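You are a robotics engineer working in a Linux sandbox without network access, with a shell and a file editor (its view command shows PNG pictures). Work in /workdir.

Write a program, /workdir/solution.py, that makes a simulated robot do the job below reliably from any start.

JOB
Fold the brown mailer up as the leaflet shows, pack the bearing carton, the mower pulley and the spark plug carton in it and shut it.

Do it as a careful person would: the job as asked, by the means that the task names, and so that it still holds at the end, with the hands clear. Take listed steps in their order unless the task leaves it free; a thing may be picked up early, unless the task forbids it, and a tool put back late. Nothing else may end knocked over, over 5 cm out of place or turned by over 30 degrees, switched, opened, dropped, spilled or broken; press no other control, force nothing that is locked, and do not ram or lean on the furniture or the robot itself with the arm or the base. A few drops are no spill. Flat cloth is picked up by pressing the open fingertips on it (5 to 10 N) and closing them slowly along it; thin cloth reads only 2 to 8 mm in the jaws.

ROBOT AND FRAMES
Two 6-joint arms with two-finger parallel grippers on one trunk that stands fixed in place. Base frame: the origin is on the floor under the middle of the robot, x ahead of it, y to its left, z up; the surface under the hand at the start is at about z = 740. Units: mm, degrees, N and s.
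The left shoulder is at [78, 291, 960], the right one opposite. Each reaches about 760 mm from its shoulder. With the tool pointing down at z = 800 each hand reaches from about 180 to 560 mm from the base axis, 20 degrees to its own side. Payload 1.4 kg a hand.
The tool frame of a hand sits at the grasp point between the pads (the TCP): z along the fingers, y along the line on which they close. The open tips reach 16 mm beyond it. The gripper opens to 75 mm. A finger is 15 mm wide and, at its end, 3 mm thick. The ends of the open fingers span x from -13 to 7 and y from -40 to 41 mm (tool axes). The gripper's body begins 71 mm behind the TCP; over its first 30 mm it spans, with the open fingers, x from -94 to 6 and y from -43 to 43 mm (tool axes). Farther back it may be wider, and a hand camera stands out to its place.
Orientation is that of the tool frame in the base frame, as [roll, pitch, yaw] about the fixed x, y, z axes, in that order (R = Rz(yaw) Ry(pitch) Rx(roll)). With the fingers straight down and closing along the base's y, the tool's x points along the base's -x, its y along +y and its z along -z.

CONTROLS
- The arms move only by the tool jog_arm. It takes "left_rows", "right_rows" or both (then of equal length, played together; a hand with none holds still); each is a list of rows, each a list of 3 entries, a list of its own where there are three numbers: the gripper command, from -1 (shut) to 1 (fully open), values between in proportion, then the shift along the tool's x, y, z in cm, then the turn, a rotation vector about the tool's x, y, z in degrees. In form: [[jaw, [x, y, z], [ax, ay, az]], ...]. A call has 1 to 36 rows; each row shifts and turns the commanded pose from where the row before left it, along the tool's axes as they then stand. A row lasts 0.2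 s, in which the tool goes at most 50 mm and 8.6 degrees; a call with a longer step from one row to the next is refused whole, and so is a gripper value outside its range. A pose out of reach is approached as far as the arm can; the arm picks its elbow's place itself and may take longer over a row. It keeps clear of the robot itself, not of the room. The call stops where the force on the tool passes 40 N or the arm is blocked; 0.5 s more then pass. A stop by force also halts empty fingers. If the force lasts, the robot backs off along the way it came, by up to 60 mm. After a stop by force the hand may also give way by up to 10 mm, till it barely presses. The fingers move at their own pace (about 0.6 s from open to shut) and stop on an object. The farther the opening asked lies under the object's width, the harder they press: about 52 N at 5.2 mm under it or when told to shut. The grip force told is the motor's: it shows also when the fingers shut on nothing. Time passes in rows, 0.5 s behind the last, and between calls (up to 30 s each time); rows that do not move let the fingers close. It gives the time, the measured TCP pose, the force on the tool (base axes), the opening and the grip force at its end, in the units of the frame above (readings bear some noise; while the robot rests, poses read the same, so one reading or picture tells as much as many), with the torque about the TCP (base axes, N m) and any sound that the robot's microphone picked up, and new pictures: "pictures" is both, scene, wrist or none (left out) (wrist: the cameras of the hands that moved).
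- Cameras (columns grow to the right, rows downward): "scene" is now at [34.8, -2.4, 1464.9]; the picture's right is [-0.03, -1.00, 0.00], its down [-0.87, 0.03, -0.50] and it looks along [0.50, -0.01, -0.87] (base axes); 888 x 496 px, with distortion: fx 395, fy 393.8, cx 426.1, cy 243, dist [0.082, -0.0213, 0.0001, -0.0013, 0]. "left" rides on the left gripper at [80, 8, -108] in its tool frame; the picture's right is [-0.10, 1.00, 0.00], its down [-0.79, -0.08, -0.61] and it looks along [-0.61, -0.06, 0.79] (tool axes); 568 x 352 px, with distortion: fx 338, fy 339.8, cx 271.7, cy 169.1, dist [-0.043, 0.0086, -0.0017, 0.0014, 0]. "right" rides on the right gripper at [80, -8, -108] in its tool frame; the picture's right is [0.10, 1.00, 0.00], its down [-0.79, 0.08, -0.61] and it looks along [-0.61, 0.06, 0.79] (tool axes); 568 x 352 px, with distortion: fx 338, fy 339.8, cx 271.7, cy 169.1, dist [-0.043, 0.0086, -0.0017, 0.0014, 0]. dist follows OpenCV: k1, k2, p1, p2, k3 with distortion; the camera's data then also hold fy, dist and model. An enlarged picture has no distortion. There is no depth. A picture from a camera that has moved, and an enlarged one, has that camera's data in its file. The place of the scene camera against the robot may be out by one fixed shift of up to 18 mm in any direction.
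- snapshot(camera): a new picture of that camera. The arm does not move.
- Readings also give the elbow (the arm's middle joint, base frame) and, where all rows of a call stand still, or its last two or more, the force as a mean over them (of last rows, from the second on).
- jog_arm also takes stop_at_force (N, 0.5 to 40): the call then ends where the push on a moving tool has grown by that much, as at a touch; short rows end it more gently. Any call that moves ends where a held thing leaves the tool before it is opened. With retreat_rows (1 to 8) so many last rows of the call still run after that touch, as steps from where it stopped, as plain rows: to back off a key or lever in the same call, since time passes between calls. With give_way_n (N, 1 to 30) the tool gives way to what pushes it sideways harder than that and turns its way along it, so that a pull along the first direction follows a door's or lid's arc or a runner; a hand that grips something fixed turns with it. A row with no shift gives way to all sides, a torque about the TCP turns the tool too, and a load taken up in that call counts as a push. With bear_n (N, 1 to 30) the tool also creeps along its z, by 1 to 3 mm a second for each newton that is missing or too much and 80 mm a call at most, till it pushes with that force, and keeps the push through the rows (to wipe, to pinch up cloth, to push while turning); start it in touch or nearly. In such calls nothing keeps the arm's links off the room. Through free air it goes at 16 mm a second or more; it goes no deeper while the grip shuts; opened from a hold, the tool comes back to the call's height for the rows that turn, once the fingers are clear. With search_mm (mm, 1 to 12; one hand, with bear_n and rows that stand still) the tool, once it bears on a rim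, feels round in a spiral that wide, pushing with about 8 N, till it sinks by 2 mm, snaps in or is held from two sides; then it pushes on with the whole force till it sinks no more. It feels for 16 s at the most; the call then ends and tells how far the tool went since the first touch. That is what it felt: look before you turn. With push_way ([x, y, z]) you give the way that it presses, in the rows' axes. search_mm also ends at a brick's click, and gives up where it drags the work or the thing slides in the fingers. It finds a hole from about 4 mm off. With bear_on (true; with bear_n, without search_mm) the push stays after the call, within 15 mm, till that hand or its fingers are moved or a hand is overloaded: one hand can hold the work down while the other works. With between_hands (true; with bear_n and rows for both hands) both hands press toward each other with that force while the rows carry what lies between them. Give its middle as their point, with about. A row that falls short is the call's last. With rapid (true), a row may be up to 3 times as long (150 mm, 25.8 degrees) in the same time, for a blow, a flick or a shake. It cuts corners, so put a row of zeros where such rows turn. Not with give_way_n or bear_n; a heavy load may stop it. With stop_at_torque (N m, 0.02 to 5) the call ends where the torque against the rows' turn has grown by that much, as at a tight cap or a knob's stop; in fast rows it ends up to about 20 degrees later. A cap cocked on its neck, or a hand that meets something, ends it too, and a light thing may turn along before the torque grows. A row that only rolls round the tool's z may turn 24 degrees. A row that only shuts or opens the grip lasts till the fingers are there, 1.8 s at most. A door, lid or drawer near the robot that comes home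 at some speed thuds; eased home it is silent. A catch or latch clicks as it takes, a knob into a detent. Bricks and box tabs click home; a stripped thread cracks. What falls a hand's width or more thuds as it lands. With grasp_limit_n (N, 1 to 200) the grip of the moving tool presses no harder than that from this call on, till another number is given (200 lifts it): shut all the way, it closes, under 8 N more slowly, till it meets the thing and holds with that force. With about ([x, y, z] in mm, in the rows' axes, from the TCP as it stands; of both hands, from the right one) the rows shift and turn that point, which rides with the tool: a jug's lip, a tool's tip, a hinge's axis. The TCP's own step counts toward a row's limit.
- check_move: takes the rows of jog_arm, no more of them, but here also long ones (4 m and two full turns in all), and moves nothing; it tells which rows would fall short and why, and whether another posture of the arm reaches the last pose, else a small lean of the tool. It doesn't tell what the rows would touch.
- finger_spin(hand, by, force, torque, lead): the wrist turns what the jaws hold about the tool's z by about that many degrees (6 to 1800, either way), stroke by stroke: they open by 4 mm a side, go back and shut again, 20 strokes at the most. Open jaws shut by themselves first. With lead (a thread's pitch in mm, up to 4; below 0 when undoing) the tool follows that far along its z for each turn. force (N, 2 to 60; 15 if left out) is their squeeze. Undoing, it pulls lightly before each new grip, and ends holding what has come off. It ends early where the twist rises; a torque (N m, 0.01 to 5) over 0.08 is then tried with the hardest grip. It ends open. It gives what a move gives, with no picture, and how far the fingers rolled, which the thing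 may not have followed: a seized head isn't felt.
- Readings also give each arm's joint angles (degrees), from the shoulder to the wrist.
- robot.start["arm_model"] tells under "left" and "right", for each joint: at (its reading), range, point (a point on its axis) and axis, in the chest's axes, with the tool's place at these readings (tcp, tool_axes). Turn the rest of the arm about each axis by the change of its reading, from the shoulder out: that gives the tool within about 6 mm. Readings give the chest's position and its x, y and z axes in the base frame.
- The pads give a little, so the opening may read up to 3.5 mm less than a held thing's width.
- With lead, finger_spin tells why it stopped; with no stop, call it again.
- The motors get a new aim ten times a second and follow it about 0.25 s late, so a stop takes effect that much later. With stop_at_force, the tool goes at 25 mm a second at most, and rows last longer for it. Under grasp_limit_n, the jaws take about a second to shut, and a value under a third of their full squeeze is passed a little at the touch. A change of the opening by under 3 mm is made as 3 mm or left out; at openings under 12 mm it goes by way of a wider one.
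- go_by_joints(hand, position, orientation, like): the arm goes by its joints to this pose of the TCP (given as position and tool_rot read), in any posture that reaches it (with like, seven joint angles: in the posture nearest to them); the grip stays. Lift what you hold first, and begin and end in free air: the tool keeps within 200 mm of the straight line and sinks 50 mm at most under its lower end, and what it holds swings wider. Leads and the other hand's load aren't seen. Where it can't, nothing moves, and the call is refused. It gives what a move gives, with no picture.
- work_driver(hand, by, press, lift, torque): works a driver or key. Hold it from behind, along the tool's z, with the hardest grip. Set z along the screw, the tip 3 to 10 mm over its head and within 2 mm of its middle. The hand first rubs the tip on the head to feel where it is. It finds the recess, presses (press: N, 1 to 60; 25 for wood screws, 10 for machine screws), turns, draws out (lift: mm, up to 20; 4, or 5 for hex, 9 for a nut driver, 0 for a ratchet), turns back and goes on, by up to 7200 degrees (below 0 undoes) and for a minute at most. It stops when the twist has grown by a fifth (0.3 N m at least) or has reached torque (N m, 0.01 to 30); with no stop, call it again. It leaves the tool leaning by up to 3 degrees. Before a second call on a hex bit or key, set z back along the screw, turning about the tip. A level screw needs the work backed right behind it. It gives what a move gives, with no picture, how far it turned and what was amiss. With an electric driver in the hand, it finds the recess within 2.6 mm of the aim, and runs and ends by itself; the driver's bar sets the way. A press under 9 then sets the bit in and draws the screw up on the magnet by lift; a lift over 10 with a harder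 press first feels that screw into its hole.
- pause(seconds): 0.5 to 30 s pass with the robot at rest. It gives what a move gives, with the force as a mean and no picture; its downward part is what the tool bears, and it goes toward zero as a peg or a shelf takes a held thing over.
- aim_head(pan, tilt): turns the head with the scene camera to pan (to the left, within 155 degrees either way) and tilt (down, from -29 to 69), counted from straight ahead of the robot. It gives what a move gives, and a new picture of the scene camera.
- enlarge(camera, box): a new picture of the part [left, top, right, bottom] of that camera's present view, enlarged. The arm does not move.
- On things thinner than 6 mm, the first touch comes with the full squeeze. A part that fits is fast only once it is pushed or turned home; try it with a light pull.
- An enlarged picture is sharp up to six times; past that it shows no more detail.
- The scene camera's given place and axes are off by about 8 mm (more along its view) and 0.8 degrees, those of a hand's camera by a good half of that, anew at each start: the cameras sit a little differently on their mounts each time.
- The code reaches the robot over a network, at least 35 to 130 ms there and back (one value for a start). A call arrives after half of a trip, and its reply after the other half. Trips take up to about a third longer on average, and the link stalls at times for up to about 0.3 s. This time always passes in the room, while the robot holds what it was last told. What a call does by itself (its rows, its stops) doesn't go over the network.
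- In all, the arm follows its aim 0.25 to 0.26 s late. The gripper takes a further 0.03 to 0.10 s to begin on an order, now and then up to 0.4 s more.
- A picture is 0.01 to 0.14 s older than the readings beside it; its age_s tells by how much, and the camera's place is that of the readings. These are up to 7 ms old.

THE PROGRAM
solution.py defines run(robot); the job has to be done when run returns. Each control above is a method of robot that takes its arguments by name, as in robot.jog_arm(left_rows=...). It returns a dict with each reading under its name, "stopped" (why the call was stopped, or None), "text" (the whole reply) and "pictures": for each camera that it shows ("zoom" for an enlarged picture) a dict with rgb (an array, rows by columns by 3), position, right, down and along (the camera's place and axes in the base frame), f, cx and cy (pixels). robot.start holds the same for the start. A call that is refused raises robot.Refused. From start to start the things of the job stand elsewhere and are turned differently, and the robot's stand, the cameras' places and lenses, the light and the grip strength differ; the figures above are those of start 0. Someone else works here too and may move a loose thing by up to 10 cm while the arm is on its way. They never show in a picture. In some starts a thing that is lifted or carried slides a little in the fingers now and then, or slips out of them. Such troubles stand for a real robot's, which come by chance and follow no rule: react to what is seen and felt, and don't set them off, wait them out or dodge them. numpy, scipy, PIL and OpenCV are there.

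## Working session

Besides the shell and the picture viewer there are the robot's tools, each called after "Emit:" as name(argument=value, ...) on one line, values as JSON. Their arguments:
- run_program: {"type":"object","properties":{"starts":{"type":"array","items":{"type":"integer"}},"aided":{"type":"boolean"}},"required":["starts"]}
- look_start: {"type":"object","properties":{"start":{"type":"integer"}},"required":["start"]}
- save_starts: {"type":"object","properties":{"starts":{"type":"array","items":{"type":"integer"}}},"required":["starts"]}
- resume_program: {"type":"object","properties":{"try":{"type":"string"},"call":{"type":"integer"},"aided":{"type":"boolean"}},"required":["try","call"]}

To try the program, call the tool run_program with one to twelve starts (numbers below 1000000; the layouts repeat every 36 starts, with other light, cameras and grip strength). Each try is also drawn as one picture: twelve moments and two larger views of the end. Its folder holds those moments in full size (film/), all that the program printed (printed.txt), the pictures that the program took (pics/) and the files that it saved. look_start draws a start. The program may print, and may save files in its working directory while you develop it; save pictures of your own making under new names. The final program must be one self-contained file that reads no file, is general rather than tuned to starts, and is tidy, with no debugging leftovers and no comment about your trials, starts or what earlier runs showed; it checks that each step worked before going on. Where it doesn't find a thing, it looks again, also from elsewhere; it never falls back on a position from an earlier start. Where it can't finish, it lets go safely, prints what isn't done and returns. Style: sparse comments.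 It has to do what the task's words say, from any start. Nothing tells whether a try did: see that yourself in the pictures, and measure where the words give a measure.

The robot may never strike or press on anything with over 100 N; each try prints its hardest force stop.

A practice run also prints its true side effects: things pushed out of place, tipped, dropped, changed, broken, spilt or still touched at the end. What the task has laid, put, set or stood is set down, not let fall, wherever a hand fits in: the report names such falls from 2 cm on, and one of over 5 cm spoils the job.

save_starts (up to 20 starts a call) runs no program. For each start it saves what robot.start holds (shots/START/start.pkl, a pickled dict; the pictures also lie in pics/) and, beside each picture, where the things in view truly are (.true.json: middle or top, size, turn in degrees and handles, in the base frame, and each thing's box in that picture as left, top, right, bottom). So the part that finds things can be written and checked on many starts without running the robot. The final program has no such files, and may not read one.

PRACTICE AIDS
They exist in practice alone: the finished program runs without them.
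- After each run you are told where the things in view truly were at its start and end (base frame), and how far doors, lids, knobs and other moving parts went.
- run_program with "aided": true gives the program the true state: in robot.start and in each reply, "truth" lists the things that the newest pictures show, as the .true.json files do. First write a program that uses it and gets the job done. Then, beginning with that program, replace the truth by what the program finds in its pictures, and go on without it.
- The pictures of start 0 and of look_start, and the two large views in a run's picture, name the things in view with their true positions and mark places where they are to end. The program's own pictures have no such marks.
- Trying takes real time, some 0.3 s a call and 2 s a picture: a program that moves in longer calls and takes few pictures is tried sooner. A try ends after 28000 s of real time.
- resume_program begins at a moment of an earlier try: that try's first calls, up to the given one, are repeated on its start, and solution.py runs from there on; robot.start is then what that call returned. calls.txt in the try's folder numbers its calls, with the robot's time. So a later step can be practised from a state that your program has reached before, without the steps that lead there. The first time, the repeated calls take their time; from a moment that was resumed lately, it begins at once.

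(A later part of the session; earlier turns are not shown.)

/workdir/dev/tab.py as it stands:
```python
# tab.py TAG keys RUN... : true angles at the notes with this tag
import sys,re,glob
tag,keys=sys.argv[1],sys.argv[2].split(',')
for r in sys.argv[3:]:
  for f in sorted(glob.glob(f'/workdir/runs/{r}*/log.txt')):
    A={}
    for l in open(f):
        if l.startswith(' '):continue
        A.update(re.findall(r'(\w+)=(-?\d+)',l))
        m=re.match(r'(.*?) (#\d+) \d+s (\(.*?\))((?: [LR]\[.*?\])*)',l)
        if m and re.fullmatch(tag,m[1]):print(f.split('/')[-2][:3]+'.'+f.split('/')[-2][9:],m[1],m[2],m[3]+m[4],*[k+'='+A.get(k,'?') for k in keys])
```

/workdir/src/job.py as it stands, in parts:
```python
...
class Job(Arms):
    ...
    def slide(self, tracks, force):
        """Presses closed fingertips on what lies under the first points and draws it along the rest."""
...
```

Emit:
run_program(starts=[0,2,5,8,12,13,9], aided=true)

```text
start 0: the program ran to its end; ended at 574 s after 380 calls; force stops 0; side effects: spares box left front ear is still touched; picture: runs/074_start0/film.png
truly, at the start (base frame, mm): brown mailer middle [388.0, -12.0, 741.0], turned -94.0 degrees; bearing carton middle [376.0, 309.0, 748.0], turned 115.0 degrees; brown mailer inside top [392.0, -12.0, 743.0], turned -94.0 degrees; mower pulley middle [463.0, -324.0, 748.0], turned 122.0 degrees; spark plug carton middle [600.0, 239.0, 749.0], turned 174.0 degrees; brown mailer right front ear middle [280.0, -140.0, 741.0], turned to -0.0 degrees (shut 90.0, open 0.0); brown mailer right outer wall middle [378.0, -154.0, 741.0], turned to 0.0 degrees (shut 90.0, open 0.0); brown mailer right wall top middle [375.0, -190.0, 741.0], turned to 0.0 degrees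 (shut 90.0, open 0.0); brown mailer left front ear middle [298.0, 129.0, 741.0], turned to -0.0 degrees (shut 90.0, open 0.0); brown mailer right inner wall middle [373.0, -227.0, 741.0], turned to 0.0 degrees (shut 90.0, open 0.0); brown mailer front wall middle [288.0, -5.0, 741.0], turned to 0.0 degrees (shut 90.0, open 0.0); brown mailer left outer wall middle [397.0, 130.0, 741.0], turned to 0.0 degrees (shut 90.0, open 0.0); brown mailer left wall top middle [400.0, 166.0, 741.0], turned to 0.0 degrees (shut 90.0, open 0.0); brown mailer left inner wall middle [403.0, 203.0, 741.0], turned to 0.0 degrees (shut 90.0, open 0.0); brown mailer right back ear middle [477.0, -154.0, 741.0], turned to 0.0 degrees (shut 90.0, open 0.0); brown mailer back wall middle [487.0, -19.0, 741.0], turned to -0.0 degrees (shut 90.0, open 0.0)
truly, at the end (base frame, mm): brown mailer middle [468.0, 69.0, 811.0], turned -102.0 degrees; bearing carton middle [376.0, 467.0, 748.0], turned 138.0 degrees; brown mailer inside top [469.0, 68.0, 815.0], turned -102.0 degrees; mower pulley middle [457.0, -470.0, 748.0], turned 101.0 degrees; spark plug carton middle [559.0, 468.0, 749.0], turned -160.0 degrees; brown mailer left front ear middle [425.0, 206.0, 800.0], turned to 50.3 degrees (shut 90.0, open 0.0); brown mailer left outer wall middle [495.0, 207.0, 825.0], turned to 1.8 degrees (shut 90.0, open 0.0); brown mailer left wall top middle [502.0, 243.0, 829.0], turned to 0.8 degrees (shut 90.0, open 0.0); brown mailer left back ear middle [487.0, 170.0, 872.0], turned to 83.0 degrees (shut 90.0, open 0.0); brown mailer left inner wall middle [507.0, 279.0, 834.0], turned to 1.0 degrees (shut 90.0, open 0.0); brown mailer left lid wing middle [409.0, 173.0, 915.0], turned to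 82.8 degrees (shut 90.0, open 0.0); brown mailer right inner wall middle [424.0, -141.0, 790.0], turned to -0.1 degrees (shut 90.0, open 0.0); brown mailer front wall middle [395.0, 88.0, 766.0], turned to 61.2 degrees (shut 90.0, open 0.0); brown mailer right wall top middle [432.0, -106.0, 794.0], turned to -0.1 degrees (shut 90.0, open 0.0); brown mailer back wall middle [483.0, 58.0, 884.0], turned to 87.5 degrees (shut 90.0, open 0.0); brown mailer right lid wing middle [370.0, -45.0, 908.0], turned to 21.6 degrees (shut 90.0, open 0.0)
truly, parts that move: brown mailer right front ear turns from 90 (shut) to 0 (open) degrees: -0 at the start, -11.5 to 42 on the way, 2.7 at the end; brown mailer right outer wall turns from 90 (shut) to 0 (open) degrees: 0 at the start, -12 to 1.1 on the way, -0.2 at the end; brown mailer right wall top turns from 90 (shut) to 0 (open) degrees: 0 at the start, -0.2 to 3.5 on the way, -0.1 at the end; brown mailer left front ear turns from 90 (shut) to 0 (open) degrees: -0 at the start, -8.5 to 66.5 on the way, 50.3 at the end; brown mailer right inner wall turns from 90 (shut) to 0 (open) degrees: 0 at the start, -0.1 to 5.5 on the way, -0.1 at the end; brown mailer front wall turns from 90 (shut) to 0 (open) degrees: 0 at the start, -0.5 to 130.7 on the way, 61.2 at the end; brown mailer left outer wall turns from 90 (shut) to 0 (open) degrees: 0 at the start, -3.5 to 13.1 on the way, 1.8 at the end; brown mailer left wall top turns from 90 (shut) to 0 (open) degrees: 0 at the start, -0.1 to 0.9 on the way, 0.8 at the end
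FAILED in the front wall the mailer was lost from sight

start 2: the program ran to its end; ended at 786 s after 479 calls; force stops 0; side effects: spares box left front ear is still touched; spares box left back ear is still touched; spares box right side is still touched; spares box right inner is still touched; picture: runs/074_start2/film.png
truly, at the start (base frame, mm): brown mailer middle [371.0, -79.0, 741.0], turned -80.0 degrees; bearing carton middle [492.0, 233.0, 748.0], turned -120.0 degrees; brown mailer inside top [375.0, -79.0, 743.0], turned -80.0 degrees; mower pulley middle [397.0, -492.0, 748.0], turned -57.0 degrees; spark plug carton middle [383.0, 245.0, 749.0], turned 13.0 degrees; brown mailer left front ear middle [251.0, 37.0, 741.0], turned to -0.0 degrees (shut 90.0, open 0.0); brown mailer left outer wall middle [347.0, 61.0, 741.0], turned to 0.0 degrees (shut 90.0, open 0.0); brown mailer left wall top middle [341.0, 97.0, 741.0], turned to 0.0 degrees (shut 90.0, open 0.0); brown mailer left inner wall middle [335.0, 133.0, 741.0], turned to 0.0 degrees (shut 90.0, open 0.0); brown mailer right front ear middle [297.0, -229.0, 741.0], turned to -0.0 degrees (shut 90.0, open 0.0); brown mailer front wall middle [273.0, -96.0, 741.0], turned to 0.0 degrees (shut 90.0, open 0.0); brown mailer right outer wall middle [396.0, -219.0, 741.0], turned to 0.0 degrees (shut 90.0, open 0.0); brown mailer right wall top middle [402.0, -256.0, 741.0], turned to 0.0 degrees (shut 90.0, open 0.0); brown mailer left back ear middle [446.0, 70.0, 741.0], turned to 0.0 degrees (shut 90.0, open 0.0); brown mailer right inner wall middle [408.0, -291.0, 741.0], turned to 0.0 degrees (shut 90.0, open 0.0); brown mailer right back ear middle [492.0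, -195.0, 741.0], turned to 0.0 degrees (shut 90.0, open 0.0)
truly, at the end (base frame, mm): brown mailer middle [428.0, 14.0, 741.0], turned -91.0 degrees; bearing carton middle [527.0, 476.0, 748.0], turned -93.0 degrees; brown mailer inside top [432.0, 14.0, 743.0], turned -91.0 degrees; brown mailer right wall top middle [426.0, -91.0, 810.0], turned to 72.3 degrees (shut 90.0, open 0.0); brown mailer right inner wall middle [426.0, -83.0, 778.0], turned to 100.2 degrees (shut 90.0, open 0.0); brown mailer right outer wall middle [426.0, -94.0, 775.0], turned to 90.0 degrees (shut 90.0, open 0.0); brown mailer right front ear middle [388.0, -90.0, 775.0], turned to 89.7 degrees (shut 90.0, open 0.0); brown mailer left front ear middle [392.0, 119.0, 775.0], turned to 91.3 degrees (shut 90.0, open 0.0); brown mailer left back ear middle [468.0, 118.0, 775.0], turned to 91.0 degrees (shut 90.0, open 0.0); brown mailer right back ear middle [464.0, -92.0, 775.0], turned to 89.6 degrees (shut 90.0, open 0.0); brown mailer left outer wall middle [431.0, 156.0, 742.0], turned to 0.6 degrees (shut 90.0, open 0.0); brown mailer left wall top middle [432.0, 193.0, 742.0], turned to -0.0 degrees (shut 90.0, open 0.0); brown mailer right lid wing middle [499.0, -109.0, 875.0], turned to -0.3 degrees (shut 90.0, open 0.0); brown mailer left inner wall middle [432.0, 229.0, 743.0], turned to 0.0 degrees (shut 90.0, open 0.0); brown mailer front wall middle [360.0, 16.0, 775.0], turned to 87.1 degrees (shut 90.0, open 0.0); brown mailer left lid wing middle [503.0, 135.0, 875.0], turned to 0.1 degrees (shut 90.0, open 0.0)
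truly, parts that move: brown mailer left front ear turns from 90 (shut) to 0 (open) degrees: -0 at the start, -33.6 to 151 on the way, 91.3 at the end; brown mailer left outer wall turns from 90 (shut) to 0 (open) degrees: 0 at the start, -2.2 to 7.7 on the way, 0.6 at the end; brown mailer left wall top turns from 90 (shut) to 0 (open) degrees: 0 at the start, -0.1 to 0.6 on the way, -0 at the end; brown mailer left inner wall turns from 90 (shut) to 0 (open) degrees: 0 at the start, 0 to 1.1 on the way, 0 at the end; brown mailer right front ear turns from 90 (shut) to 0 (open) degrees: -0 at the start, -33.7 to 150.9 on the way, 89.7 at the end; brown mailer front wall turns from 90 (shut) to 0 (open) degrees: 0 at the start, -3.3 to 149.7 on the way, 87.1 at the end; brown mailer right outer wall turns from 90 (shut) to 0 (open) degrees: 0 at the start, -1.7 to 90.4 on the way, 90 at the end; brown mailer right wall top turns from 90 (shut) to 0 (open) degrees: 0 at the start, -0.1 to 99.3 on the way, 72.3 at the end
FAILED in the right side the right wall did not click home

start 5: the program ran to its end; ended at 732 s after 460 calls; force stops 1, the hardest at 86 N; side effects: none; picture: runs/074_start5/film.png
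truly, at the start (base frame, mm): brown mailer middle [304.0, -58.0, 741.0], turned -114.0 degrees; bearing carton middle [290.0, 401.0, 748.0], turned 100.0 degrees; brown mailer inside top [308.0, -60.0, 743.0], turned -114.0 degrees; mower pulley middle [356.0, -369.0, 748.0], turned -23.0 degrees; spark plug carton middle [357.0, 273.0, 749.0], turned -131.0 degrees; brown mailer left inner wall middle [392.0, 138.0, 741.0], turned to 0.0 degrees (shut 90.0, open 0.0); brown mailer left wall top middle [377.0, 105.0, 741.0], turned to 0.0 degrees (shut 90.0, open 0.0); brown mailer left outer wall middle [362.0, 71.0, 741.0], turned to 0.0 degrees (shut 90.0, open 0.0); brown mailer left front ear middle [269.0, 105.0, 741.0], turned to -0.0 degrees (shut 90.0, open 0.0); brown mailer left back ear middle [449.0, 25.0, 741.0], turned to 0.0 degrees (shut 90.0, open 0.0); brown mailer front wall middle [213.0, -18.0, 741.0], turned to 0.0 degrees (shut 90.0, open 0.0); brown mailer right outer wall middle [246.0, -188.0, 741.0], turned to 0.0 degrees (shut 90.0, open 0.0); brown mailer right wall top middle [231.0, -222.0, 741.0], turned to 0.0 degrees (shut 90.0, open 0.0); brown mailer back wall middle [396.0, -99.0, 741.0], turned to -0.0 degrees (shut 90.0, open 0.0); brown mailer right back ear middle [339.0, -222.0, 741.0], turned to 0.0 degrees (shut 90.0, open 0.0); brown mailer right inner wall middle [217.0, -255.0, 741.0], turned to 0.0 degrees (shut 90.0, open 0.0)
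truly, at the end (base frame, mm): brown mailer middle [528.0, 60.0, 741.0], turned -129.0 degrees; bearing carton middle [288.0, 479.0, 748.0], turned 114.0 degrees; brown mailer inside top [531.0, 58.0, 743.0], turned -129.0 degrees; mower pulley middle [350.0, -455.0, 748.0], turned -31.0 degrees; spark plug carton middle [432.0, 490.0, 749.0], turned -103.0 degrees; brown mailer right lid wing middle [524.0, -78.0, 865.0], turned to 62.0 degrees (shut 90.0, open 0.0); brown mailer right back ear middle [499.0, -74.0, 782.0], turned to 56.4 degrees (shut 90.0, open 0.0); brown mailer right front ear middle [432.0, 2.0, 774.0], turned to 88.5 degrees (shut 90.0, open 0.0); brown mailer right outer wall middle [438.0, -49.0, 742.0], turned to 0.6 degrees (shut 90.0, open 0.0); brown mailer right wall top middle [414.0, -78.0, 742.0], turned to -0.0 degrees (shut 90.0, open 0.0); brown mailer lid middle [610.0, -8.0, 863.0], turned to 29.6 degrees (shut 90.0, open 0.0); brown mailer right inner wall middle [391.0, -106.0, 743.0], turned to 0.0 degrees (shut 90.0, open 0.0); brown mailer back wall middle [593.0, 6.0, 770.0], turned to 57.0 degrees (shut 90.0, open 0.0); brown mailer front wall middle [476.0, 103.0, 775.0], turned to 89.3 degrees (shut 90.0, open 0.0); brown mailer tuck flap middle [615.0, -11.0, 957.0], turned to 0.0 degrees (shut 90.0, open 0.0); brown mailer left front ear middle [566.0, 165.0, 774.0], turned to 89.0 degrees (shut 90.0, open 0.0)
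truly, parts that move: brown mailer left inner wall turns from 90 (shut) to 0 (open) degrees: 0 at the start, 0 to 1.1 on the way, -0 at the end; brown mailer left wall top turns from 90 (shut) to 0 (open) degrees: 0 at the start, -0.1 to 0.9 on the way, -0.1 at the end; brown mailer left outer wall turns from 90 (shut) to 0 (open) degrees: 0 at the start, -2.3 to 1.1 on the way, 0.9 at the end; brown mailer left front ear turns from 90 (shut) to 0 (open) degrees: -0 at the start, -34.9 to 150.9 on the way, 89 at the end; brown mailer left back ear turns from 90 (shut) to 0 (open) degrees: 0 at the start, -12.1 to 42.3 on the way, 4.8 at the end; brown mailer front wall turns from 90 (shut) to 0 (open) degrees: 0 at the start, -1.6 to 150.1 on the way, 89.3 at the end; brown mailer right outer wall turns from 90 (shut) to 0 (open) degrees: 0 at the start, -1.7 to 1.6 on the way, 0.6 at the end; brown mailer right wall top turns from 90 (shut) to 0 (open) degrees: 0 at the start, -0.1 to 1.2 on the way, -0 at the end
FAILED in the right side a panel could not be gripped

start 8: the program ran to its end; ended at 720 s after 469 calls; force stops 0; side effects: spares box left front ear is still touched; spares box left back ear is still touched; picture: runs/074_start8/film.png
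truly, at the start (base frame, mm): brown mailer middle [392.0, 139.0, 741.0], turned -142.0 degrees; bearing carton middle [384.0, 350.0, 748.0], turned -32.0 degrees; brown mailer inside top [395.0, 136.0, 743.0], turned -142.0 degrees; mower pulley middle [324.0, -265.0, 748.0], turned 59.0 degrees; spark plug carton middle [574.0, 395.0, 749.0], turned -29.0 degrees; brown mailer right wall top middle [252.0, 28.0, 741.0], turned to 0.0 degrees (shut 90.0, open 0.0); brown mailer right outer wall middle [281.0, 51.0, 741.0], turned to 0.0 degrees (shut 90.0, open 0.0); brown mailer right inner wall middle [224.0, 5.0, 741.0], turned to 0.0 degrees (shut 90.0, open 0.0); brown mailer right back ear middle [348.0, -22.0, 741.0], turned to 0.0 degrees (shut 90.0, open 0.0); brown mailer front wall middle [330.0, 217.0, 741.0], turned to 0.0 degrees (shut 90.0, open 0.0); brown mailer left front ear middle [437.0, 300.0, 741.0], turned to -0.0 degrees (shut 90.0, open 0.0); brown mailer right front ear middle [225.0, 133.0, 741.0], turned to -0.0 degrees (shut 90.0, open 0.0); brown mailer right lid wing middle [421.0, -93.0, 741.0], turned to 0.0 degrees (shut 90.0, open 0.0); brown mailer back wall middle [455.0, 60.0, 741.0], turned to -0.0 degrees (shut 90.0, open 0.0); brown mailer left outer wall middle [504.0, 227.0, 741.0], turned to 0.0 degrees (shut 90.0, open 0.0); brown mailer left wall top middle [533.0, 250.0, 741.0], turned to 0.0 degrees (shut 90.0, open 0.0)
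truly, at the end (base frame, mm): brown mailer middle [430.0, 18.0, 741.0], turned -89.0 degrees; bearing carton middle [382.0, 472.0, 748.0], turned -13.0 degrees; brown mailer inside top [434.0, 18.0, 743.0], turned -89.0 degrees; spark plug carton middle [550.0, 478.0, 749.0], turned -19.0 degrees; brown mailer right front ear middle [397.0, -88.0, 773.0], turned to 89.5 degrees (shut 90.0, open 0.0); brown mailer left front ear middle [392.0, 123.0, 773.0], turned to 88.4 degrees (shut 90.0, open 0.0); brown mailer left back ear middle [465.0, 125.0, 774.0], turned to 88.5 degrees (shut 90.0, open 0.0); brown mailer left outer wall middle [427.0, 160.0, 742.0], turned to 0.5 degrees (shut 90.0, open 0.0); brown mailer right back ear middle [470.0, -87.0, 774.0], turned to 87.4 degrees (shut 90.0, open 0.0); brown mailer right outer wall middle [434.0, -123.0, 749.0], turned to 12.5 degrees (shut 90.0, open 0.0); brown mailer right inner wall middle [434.0, -144.0, 792.0], turned to 48.3 degrees (shut 90.0, open 0.0); brown mailer left wall top middle [426.0, 197.0, 742.0], turned to -0.0 degrees (shut 90.0, open 0.0); brown mailer right wall top middle [435.0, -157.0, 759.0], turned to 54.9 degrees (shut 90.0, open 0.0); brown mailer left inner wall middle [425.0, 233.0, 742.0], turned to 0.0 degrees (shut 90.0, open 0.0); brown mailer right lid wing middle [503.0, -102.0, 875.0], turned to 0.2 degrees (shut 90.0, open 0.0); brown mailer front wall middle [364.0, 16.0, 775.0], turned to 91.0 degrees (shut 90.0, open 0.0)
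truly, parts that move: brown mailer right wall top turns from 90 (shut) to 0 (open) degrees: 0 at the start, -0.1 to 99 on the way, 54.9 at the end; brown mailer right outer wall turns from 90 (shut) to 0 (open) degrees: 0 at the start, -0.4 to 90.4 on the way, 12.5 at the end; brown mailer right inner wall turns from 90 (shut) to 0 (open) degrees: 0 at the start, 0 to 89 on the way, 48.3 at the end; brown mailer right back ear turns from 90 (shut) to 0 (open) degrees: 0 at the start, -29.3 to 146.3 on the way, 87.4 at the end; brown mailer front wall turns from 90 (shut) to 0 (open) degrees: 0 at the start, -3.5 to 151.7 on the way, 91 at the end; brown mailer left front ear turns from 90 (shut) to 0 (open) degrees: -0 at the start, -41.1 to 150.7 on the way, 88.4 at the end; brown mailer right front ear turns from 90 (shut) to 0 (open) degrees: -0 at the start, -40.9 to 151.4 on the way, 89.5 at the end; brown mailer right lid wing turns from 90 (shut) to 0 (open) degrees: 0 at the start, 0 to 0.5 on the way, 0.2 at the end
FAILED in the right side the right wall did not click home

start 12: the program ran to its end; ended at 337 s after 221 calls; force stops 1, the hardest at 40 N; side effects: none; picture: runs/074_start12/film.png
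truly, at the start (base frame, mm): brown mailer middle [451.0, -38.0, 741.0], turned -122.0 degrees; bearing carton middle [418.0, 362.0, 748.0], turned -17.0 degrees; brown mailer inside top [454.0, -40.0, 743.0], turned -122.0 degrees; mower pulley middle [528.0, -384.0, 748.0], turned -104.0 degrees; spark plug carton middle [711.0, 186.0, 749.0], turned 78.0 degrees; brown mailer right outer wall middle [376.0, -159.0, 741.0], turned to 0.0 degrees (shut 90.0, open 0.0); brown mailer right wall top middle [357.0, -190.0, 741.0], turned to 0.0 degrees (shut 90.0, open 0.0); brown mailer right inner wall middle [338.0, -221.0, 741.0], turned to 0.0 degrees (shut 90.0, open 0.0); brown mailer right front ear middle [296.0, -101.0, 741.0], turned to -0.0 degrees (shut 90.0, open 0.0); brown mailer right back ear middle [464.0, -205.0, 741.0], turned to 0.0 degrees (shut 90.0, open 0.0); brown mailer front wall middle [366.0, 15.0, 741.0], turned to 0.0 degrees (shut 90.0, open 0.0); brown mailer back wall middle [536.0, -91.0, 741.0], turned to -0.0 degrees (shut 90.0, open 0.0); brown mailer right lid wing middle [556.0, -247.0, 741.0], turned to 0.0 degrees (shut 90.0, open 0.0); brown mailer left front ear middle [438.0, 129.0, 741.0], turned to -0.0 degrees (shut 90.0, open 0.0); brown mailer lid middle [620.0, -142.0, 741.0], turned to -0.0 degrees (shut 90.0, open 0.0); brown mailer left outer wall middle [526.0, 83.0, 741.0], turned to 0.0 degrees (shut 90.0, open 0.0)
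truly, at the end (base frame, mm): brown mailer middle [451.0, -38.0, 741.0], turned -122.0 degrees; bearing carton middle [420.0, 465.0, 748.0], turned -2.0 degrees; brown mailer inside top [454.0, -40.0, 743.0], turned -122.0 degrees; mower pulley middle [520.0, -475.0, 748.0], turned -116.0 degrees; spark plug carton middle [698.0, 196.0, 755.0], turned 78.0 degrees; brown mailer right inner wall middle [338.0, -221.0, 741.0], turned to 0.0 degrees (shut 90.0, open 0.0); brown mailer right wall top middle [357.0, -190.0, 741.0], turned to 0.0 degrees (shut 90.0, open 0.0); brown mailer right back ear middle [464.0, -205.0, 741.0], turned to 0.0 degrees (shut 90.0, open 0.0); brown mailer right outer wall middle [376.0, -159.0, 741.0], turned to 0.0 degrees (shut 90.0, open 0.0); brown mailer right lid wing middle [556.0, -247.0, 741.0], turned to 0.0 degrees (shut 90.0, open 0.0); brown mailer left front ear middle [438.0, 129.0, 741.0], turned to -0.0 degrees (shut 90.0, open 0.0); brown mailer right front ear middle [296.0, -101.0, 741.0], turned to -0.0 degrees (shut 90.0, open 0.0); brown mailer left inner wall middle [564.0, 145.0, 741.0], turned to 0.0 degrees (shut 90.0, open 0.0)
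truly, parts that move: brown mailer right outer wall turns from 90 (shut) to 0 (open) degrees: 0 at the start, 0 to 0 on the way, 0 at the end; brown mailer right wall top turns from 90 (shut) to 0 (open) degrees: 0 at the start, 0 to 0 on the way, 0 at the end; brown mailer right inner wall turns from 90 (shut) to 0 (open) degrees: 0 at the start, 0 to 0 on the way, 0 at the end; brown mailer right front ear turns from 90 (shut) to 0 (open) degrees: -0 at the start, -0 to -0 on the way, -0 at the end; brown mailer right back ear turns from 90 (shut) to 0 (open) degrees: 0 at the start, 0 to 0 on the way, 0 at the end; brown mailer front wall turns from 90 (shut) to 0 (open) degrees: 0 at the start, 0 to 0 on the way, 0 at the end; brown mailer back wall turns from 90 (shut) to 0 (open) degrees: -0 at the start, -0 to -0 on the way, -0 at the end; brown mailer right lid wing turns from 90 (shut) to 0 (open) degrees: 0 at the start, 0 to 0 on the way, 0 at the end
FAILED in making room no room could be made round the mailer

start 13: the program ran to its end; ended at 1161 s after 737 calls; force stops 0; side effects: none; picture: runs/074_start13/film.png
truly, at the start (base frame, mm): brown mailer middle [477.0, -64.0, 741.0], turned 1.0 degrees; bearing carton middle [383.0, 391.0, 748.0], turned 54.0 degrees; brown mailer inside top [477.0, -60.0, 743.0], turned 1.0 degrees; mower pulley middle [388.0, -251.0, 748.0], turned -158.0 degrees; spark plug carton middle [560.0, 352.0, 749.0], turned 3.0 degrees; brown mailer left inner wall middle [262.0, -68.0, 741.0], turned to 0.0 degrees (shut 90.0, open 0.0); brown mailer left wall top middle [298.0, -67.0, 741.0], turned to 0.0 degrees (shut 90.0, open 0.0); brown mailer left outer wall middle [335.0,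 -67.0, 741.0], turned to 0.0 degrees (shut 90.0, open 0.0); brown mailer left back ear middle [340.0, 32.0, 741.0], turned to 0.0 degrees (shut 90.0, open 0.0); brown mailer left front ear middle [344.0, -165.0, 741.0], turned to -0.0 degrees (shut 90.0, open 0.0); brown mailer left lid wing middle [351.0, 133.0, 741.0], turned to 0.0 degrees (shut 90.0, open 0.0); brown mailer lid middle [473.0, 134.0, 741.0], turned to 0.0 degrees (shut 90.0, open 0.0); brown mailer back wall middle [475.0, 36.0, 741.0], turned to -0.0 degrees (shut 90.0, open 0.0); brown mailer tuck flap middle [471.0, 229.0, 741.0], turned to -0.0 degrees (shut 90.0, open 0.0); brown mailer front wall middle [479.0, -164.0, 741.0], turned to 0.0 degrees (shut 90.0, open 0.0); brown mailer right lid wing middle [595.0, 138.0, 741.0], turned to 0.0 degrees (shut 90.0, open 0.0)
truly, at the end (base frame, mm): brown mailer middle [383.0, -22.0, 741.0], turned -84.0 degrees; bearing carton middle [379.0, 29.0, 751.0], turned 6.0 degrees; brown mailer right wall top middle [394.0, -127.0, 808.0], turned to 92.1 degrees (shut 90.0, open 0.0); brown mailer right front ear middle [358.0, -130.0, 774.0], turned to 89.6 degrees (shut 90.0, open 0.0); brown mailer right outer wall middle [395.0, -130.0, 775.0], turned to 89.6 degrees (shut 90.0, open 0.0); brown mailer right inner wall middle [394.0, -123.0, 775.0], turned to 87.3 degrees (shut 90.0, open 0.0); brown mailer right lid wing middle [393.0, -113.0, 782.0], turned to 102.9 degrees (shut 90.0, open 0.0); brown mailer left wall top middle [372.0, 83.0, 808.0], turned to 92.7 degrees (shut 90.0, open 0.0); brown mailer left outer wall middle [371.0, 86.0, 775.0], turned to 89.6 degrees (shut 90.0, open 0.0); brown mailer left front ear middle [335.0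, 79.0, 774.0], turned to 89.6 degrees (shut 90.0, open 0.0); brown mailer left inner wall middle [372.0, 79.0, 775.0], turned to 86.7 degrees (shut 90.0, open 0.0); brown mailer left lid wing middle [373.0, 69.0, 782.0], turned to 103.2 degrees (shut 90.0, open 0.0); brown mailer lid middle [383.0, -22.0, 806.0], turned to 90.9 degrees (shut 90.0, open 0.0); brown mailer front wall middle [316.0, -29.0, 775.0], turned to 89.2 degrees (shut 90.0, open 0.0); brown mailer tuck flap middle [319.0, -29.0, 774.0], turned to 88.7 degrees (shut 90.0, open 0.0); brown mailer back wall middle [448.0, -15.0, 775.0], turned to 91.1 degrees (shut 90.0, open 0.0)
truly, parts that move: brown mailer left inner wall turns from 90 (shut) to 0 (open) degrees: 0 at the start, 0 to 110.1 on the way, 86.7 at the end; brown mailer left wall top turns from 90 (shut) to 0 (open) degrees: 0 at the start, -0.1 to 99.6 on the way, 92.7 at the end; brown mailer left outer wall turns from 90 (shut) to 0 (open) degrees: 0 at the start, -0.6 to 90.4 on the way, 89.6 at the end; brown mailer left back ear turns from 90 (shut) to 0 (open) degrees: 0 at the start, -28.9 to 147.8 on the way, 90 at the end; brown mailer left front ear turns from 90 (shut) to 0 (open) degrees: -0 at the start, -43.6 to 151 on the way, 89.6 at the end; brown mailer left lid wing turns from 90 (shut) to 0 (open) degrees: 0 at the start, -2.9 to 172 on the way, 103.2 at the end; brown mailer lid turns from 90 (shut) to 0 (open) degrees: 0 at the start, -4.8 to 90.9 on the way, 90.9 at the end; brown mailer back wall turns from 90 (shut) to 0 (open) degrees: -0 at the start, -1 to 148.2 on the way, 91.1 at the end
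DONE

start 9: the program ran to its end; ended at 1111 s after 715 calls; force stops 0; side effects: none; picture: runs/074_start9/film.png
truly, at the start (base frame, mm): brown mailer middle [414.0, -40.0, 741.0], turned -116.0 degrees; bearing carton middle [575.0, 208.0, 748.0], turned -22.0 degrees; brown mailer inside top [418.0, -42.0, 743.0], turned -116.0 degrees; mower pulley middle [473.0, -323.0, 748.0], turned -135.0 degrees; spark plug carton middle [521.0, 380.0, 749.0], turned -83.0 degrees; brown mailer right front ear middle [267.0, -119.0, 741.0], turned to -0.0 degrees (shut 90.0, open 0.0); brown mailer right outer wall middle [353.0, -168.0, 741.0], turned to 0.0 degrees (shut 90.0, open 0.0); brown mailer right wall top middle [337.0, -201.0, 741.0], turned to 0.0 degrees (shut 90.0, open 0.0); brown mailer right inner wall middle [321.0, -234.0, 741.0], turned to 0.0 degrees (shut 90.0, open 0.0); brown mailer front wall middle [324.0, 3.0, 741.0], turned to 0.0 degrees (shut 90.0, open 0.0); brown mailer left front ear middle [383.0, 124.0, 741.0], turned to -0.0 degrees (shut 90.0, open 0.0); brown mailer right back ear middle [445.0, -204.0, 741.0], turned to 0.0 degrees (shut 90.0, open 0.0); brown mailer back wall middle [504.0, -83.0, 741.0], turned to -0.0 degrees (shut 90.0, open 0.0); brown mailer left outer wall middle [475.0, 88.0, 741.0], turned to 0.0 degrees (shut 90.0, open 0.0); brown mailer left wall top middle [491.0, 121.0, 741.0], turned to 0.0 degrees (shut 90.0, open 0.0); brown mailer left inner wall middle [507.0, 154.0, 741.0], turned to 0.0 degrees (shut 90.0, open 0.0)
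truly, at the end (base frame, mm): brown mailer middle [401.0, -20.0, 741.0], turned -88.0 degrees; bearing carton middle [404.0, 34.0, 751.0], turned -86.0 degrees; brown mailer right wall top middle [404.0, -125.0, 809.0], turned to 88.0 degrees (shut 90.0, open 0.0); brown mailer left wall top middle [398.0, 85.0, 809.0], turned to 85.8 degrees (shut 90.0, open 0.0); brown mailer right front ear middle [368.0, -127.0, 774.0], turned to 89.6 degrees (shut 90.0, open 0.0); brown mailer right outer wall middle [405.0, -129.0, 775.0], turned to 89.6 degrees (shut 90.0, open 0.0); brown mailer left outer wall middle [398.0, 88.0, 775.0], turned to 89.6 degrees (shut 90.0, open 0.0); brown mailer left front ear middle [361.0, 84.0, 774.0], turned to 89.6 degrees (shut 90.0, open 0.0); brown mailer right inner wall middle [404.0, -122.0, 776.0], turned to 91.3 degrees (shut 90.0, open 0.0); brown mailer left inner wall middle [398.0, 81.0, 776.0], turned to 93.6 degrees (shut 90.0, open 0.0); brown mailer right lid wing middle [404.0, -112.0, 782.0], turned to 102.8 degrees (shut 90.0, open 0.0); brown mailer left lid wing middle [398.0, 71.0, 782.0], turned to 103.2 degrees (shut 90.0, open 0.0); brown mailer lid middle [401.0, -20.0, 806.0], turned to 90.9 degrees (shut 90.0, open 0.0); brown mailer front wall middle [334.0, -22.0, 775.0], turned to 89.2 degrees (shut 90.0, open 0.0); brown mailer tuck flap middle [337.0, -22.0, 774.0], turned to 88.7 degrees (shut 90.0, open 0.0); brown mailer back wall middle [467.0, -18.0, 775.0], turned to 91.1 degrees (shut 90.0, open 0.0)
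truly, parts that move: brown mailer right front ear turns from 90 (shut) to 0 (open) degrees: -0 at the start, -44.5 to 151.2 on the way, 89.6 at the end; brown mailer right outer wall turns from 90 (shut) to 0 (open) degrees: 0 at the start, -8.5 to 90.4 on the way, 89.6 at the end; brown mailer right wall top turns from 90 (shut) to 0 (open) degrees: 0 at the start, -0.9 to 99.2 on the way, 88 at the end; brown mailer right inner wall turns from 90 (shut) to 0 (open) degrees: 0 at the start, -0.6 to 109.8 on the way, 91.3 at the end; brown mailer front wall turns from 90 (shut) to 0 (open) degrees: 0 at the start, -2.6 to 152.8 on the way, 89.2 at the end; brown mailer left front ear turns from 90 (shut) to 0 (open) degrees: -0 at the start, -44.6 to 149.6 on the way, 89.6 at the end; brown mailer right back ear turns from 90 (shut) to 0 (open) degrees: 0 at the start, -29.6 to 143.4 on the way, 89.6 at the end; brown mailer back wall turns from 90 (shut) to 0 (open) degrees: -0 at the start, -0.7 to 148.4 on the way, 91.1 at the end
DONE
```

```bash
cd /workdir
for s in 0; do echo "=== $s"; sed -n '/== the back ears/,/FAILED/p' runs/074_start$s/log.txt | grep -v "squeeze\|rolled"|cut -c1-170|head -40; done; echo; python3 dev/tab.py 'over' back,front 074 | grep -v 'R\[.*,1[0-9][0-9] e' | head -14
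```

```text
=== 0
== the back ears #285 400s (0,4,0,0/0)
  saw 470,8,-87 e0,1,0 0.77
  saw 467,13,-88 e0,1,0 0.79 lfe=2/-0
  saw 467,13,-88 e0,1,0 0.75
  saw 467,4,-86 e0,0,0 0.81 lfe=3/0
  saw 466,4,-86 e0,0,0 0.84
  saw 465,7,-87 e0,0,0 0.84 lfe=13/14
  saw 465,7,-87 e0,0,0 0.85
  saw 465,5,-86 e0,1,0 0.84 rfe=13/14
  saw 465,5,-86 e0,1,0 0.75 lfe=13/14 rfe=13/14
pinch #336 497s (13,-12,8,0/3) L[-125,-105,29 e6,0,5 w4] R[127,-109,25 e-5,-5,1 w2] lfe=37 rfe=37
regrip #344 513s (5,-3,7,2/5) L[-129,-76,49 e3,4,5 w3] R[127,-84,44 e-5,-4,0 w2] front=32
over #348 520s (9,12,5,1/4) L[-136,-47,28 e7,-2,7 w3] R[134,-33,35 e-9,13,14 w2] front=69 lfe=-7 rfe=-12
  saw 430,0,-90 e-9,-15,-1 0.30
one hand #355 536s (9,15,5,1/3) L[-137,-45,27 e6,0,7 w3] R[49,-40,52 e-1,0,1 w0] back=81 front=130 rfe=-1
on wall #357 539s (6,21,4,3/1) L[-138,-44,26 e5,1,6 w3] R[66,-39,14 e-8,3,5 w0]
let go #360 546s (-22,32,16,-3/13) R[70,-39,13 e-5,3,4 w0] front=89 lfe=1
  saw 430,0,-90 e23,-31,3 0.30
  saw 430,0,-90 e86,-72,8 0.30
force 13 felt 178 r18 #366 557s (-73,82,40,-9/37) R[74,-48,2 e0,-5,4 w0] front=43 lfe=53 lo=9 rfe=3
flat #368 562s (-73,82,40,-9/37) R[75,-49,2 e0,-5,3 w0]
up #373 572s (-70,31,69,-12/51) back=88 front=61 lfe=50 lo=2
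  saw 430,0,-90 e75,-16,12 0.30 front=90/61 lfe=-4/50 rfe=-4/3
  saw 430,0,-90 e75,-16,12 0.30 front=90/61 lfe=-4/50 rfe=-4/3
  saw 430,0,-90 e75,-16,12 0.30 front=90/61 lfe=-4/50 rfe=-4/3
FAILED the mailer was lost from sight

074.0 over #119 (0,-4,0,1/0) L[-135,34,33 e10,2,16 w2] R[133,35,35 e-11,3,17 w2] back=79 front=?
074.0 over #202 (-6,0,0,1/0) L[-139,38,31 e6,6,13 w2] R[138,40,35 e-7,7,17 w2] back=81 front=?
074.0 over #348 (9,12,5,1/4) L[-136,-47,28 e7,-2,7 w3] R[134,-33,35 e-9,13,14 w2] back=88 front=69
074.13 over #162 (0,-6,0,0/0) L[-138,36,32 e7,4,14 w2] R[134,35,33 e-10,3,15 w2] back=79 front=?
074.13 over #293 (3,5,2,1/1) L[-135,-43,28 e8,2,7 w3] R[136,-39,29 e-7,6,9 w2] back=88 front=135
074.13 over #584 (-1,1,0,0/0) L[1,-4,91 e1,-1,1 w29] back=88 front=87
074.13 over #610 (-1,1,0,0/0) L[-58,3,89 e0,0,-1 w54] back=88 front=87
074.13 over #636 (-1,2,0,0/0) R[59,5,89 e0,1,-1 w53] back=88 front=87
074.2 over #113 (0,-2,0,0/0) L[-136,35,31 e8,3,14 w2] R[136,38,34 e-8,5,16 w2] back=79 front=?
074.2 over #271 (2,8,3,1/2) L[-134,-45,28 e9,0,8 w3] R[134,-38,30 e-9,7,10 w2] back=83 front=135
074.5 over #130 (1,-5,1,1/0) L[-136,34,30 e8,1,13 w2] R[134,34,35 e-10,1,17 w2] back=79 front=?
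074.5 over #338 (0,10,3,-1/1) L[-135,-36,28 e8,9,7 w2] R[135,-40,30 e-9,5,10 w3] back=78 front=136
074.8 over #129 (-2,0,1,1/0) L[-135,35,34 e9,3,16 w2] R[135,37,33 e-10,4,16 w2] back=79 front=?
074.8 over #264 (1,10,4,-1/3) L[-134,-37,31 e10,8,11 w2] R[135,-46,28 e-8,-1,8 w3] back=90 front=134
```

```bash
cd /workdir; for s in 5; do echo "=== $s"; sed -n '/^square/,/== the back ears/p' runs/074_start$s/log.txt | grep -v "squeeze"|cut -c1-170; grep -n "40 N" -B3 -A2 runs/074_start5/log.txt | cut -c1-170; done
```

```text
=== 5
square #86 101s (0,0,1,0/0)
  saw 314,-5,-93 e0,0,0 0.99
rolled #96 122s (-3,1,1,0/0) L[-131,98,23 e-14,35,63 w58] lbe=42
  saw 314,-3,-93 e0,0,0 0.99 lbe=16/14
  saw 315,-2,-93 e0,0,0 0.97
rolled #108 146s (0,0,1,0/0) R[127,97,20 e12,30,58 w58] rbe=40
  saw 314,-2,-93 e0,0,0 0.98 rbe=15/14
  saw 314,-3,-93 e0,0,0 0.98 lbe=15/14 rbe=14/14
pinch #118 161s (1,1,7,0/3) L[-124,103,26 e8,-2,2 w2] R[125,102,26 e-7,-2,2 w2] lbe=38
regrip #126 174s (2,-6,2,0/1) L[-127,77,46 e5,-3,2 w2] R[130,77,45 e-2,-2,2 w2] back=39
over #130 181s (1,-5,1,1/0) L[-136,34,30 e8,1,13 w2] R[134,34,35 e-10,1,17 w2] back=79 lbe=-11 rbe=-10 rw=-14
  saw 361,-2,-89 e0,0,0 0.93
one hand #137 190s (0,0,0,0/0) L[-137,41,30 e9,2,13 w2] R[50,44,51 e0,1,0 w0] back=138 rbe=-6 rw=1
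on wall #139 193s (0,0,0,0/0) L[-137,41,31 e9,3,13 w2] R[53,25,35 e-22,51,28 w0]
let go #142 196s (4,-68,0,-13/0) R[73,-13,14 e-1,14,6 w0] back=99 lbe=2 rbe=1
  saw 361,-2,-89 e-20,65,13 0.30
  saw 361,-2,-89 e-20,67,13 0.30
force 13 felt 178 r92 #148 205s (3,-76,0,-15/0) R[76,-25,4 e0,11,1 w0] back=101
flat #150 210s (3,-76,0,-15/0) R[76,-25,4 e0,11,1 w0]
up #155 221s (4,-75,0,-15/0) back=79
  saw 361,-2,-89 e-23,71,15 0.30 back=90/79
== the back wall #157 221s (4,-75,0,-15/0)
  saw 361,-2,-89 e-23,71,15 0.30 back=90/79
  saw 286,-7,-105 e1,0,0 0.96 back=81/79
 >> stopped in row 17 (right hand): the force on the tool passed its limit at 86 N (the readings are from after the stop)
 >> stopped in row 23 (right hand): the arm was blocked (hand on something outside)
  saw 286,-7,-105 e87,-21,30 0.30 back=81/71
  saw 361,41,-134 e1,-1,1 0.78 back=101/71
  saw 379,6,-116 e1,0,0 0.88 back=101/68
  saw 388,2,-111 e0,-1,0 0.89 back=106/68
  saw 397,1,-108 e-1,0,0 0.87 back=106/68
  saw 405,0,-105 e0,-1,0 0.86 back=106/68
  saw 414,-1,-102 e0,-1,0 0.85 back=107/68
  saw 424,-2,-99 e0,0,0 0.84 back=106/68
  saw 437,0,-95 e0,-1,0 0.84 back=108/68
  saw 444,-1,-93 e0,-1,0 0.81 back=108/68
far #224 324s (0,1,0,0/0) back=68 lid=53 rbe=-3 rw=4
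  saw 444,-1,-93 e0,-1,0 0.82 back=108/68
ear #233 337s (0,2,1,0/0) L[-155,69,37 e0,1,-2 w2] back=93 lbe=-3
 >> stopped in row 18 (left hand): the held thing left the tool
turned #237 345s (47,69,1,22/0) L[-63,35,40 e0,-4,2 w0] back=68 lbe=5
in #243 368s (35,65,1,16/0)
  saw 444,-1,-93 e-51,-53,-16 0.30 back=90/68
  saw 505,-39,-77 e-1,-2,0 0.71 back=102/68
  saw 505,-39,-77 e-1,-2,0 0.73 back=102/68
missed #258 387s (-1,1,1,0/0) L[-266,0,0 e11,11,26 w0] R[153,63,28 e-1,-4,-11 w0]
  saw 504,-39,-77 e0,-2,0 0.71 back=102/70
  saw 504,-39,-77 e0,-2,0 0.74 back=102/70
ear #268 396s (1,6,2,4/1) R[152,78,45 e1,0,6 w2] back=105 rbe=5 rw=-10
turned #270 402s (-26,82,2,-37/1) R[56,41,47 e-7,2,8 w2] back=91 lid=6 rbe=108 rw=102
in #276 427s (-15,30,0,-11/0) back=81 lid=24 rbe=64 rw=58
== the back ears #277 427s (-15,30,0,-11/0)
```

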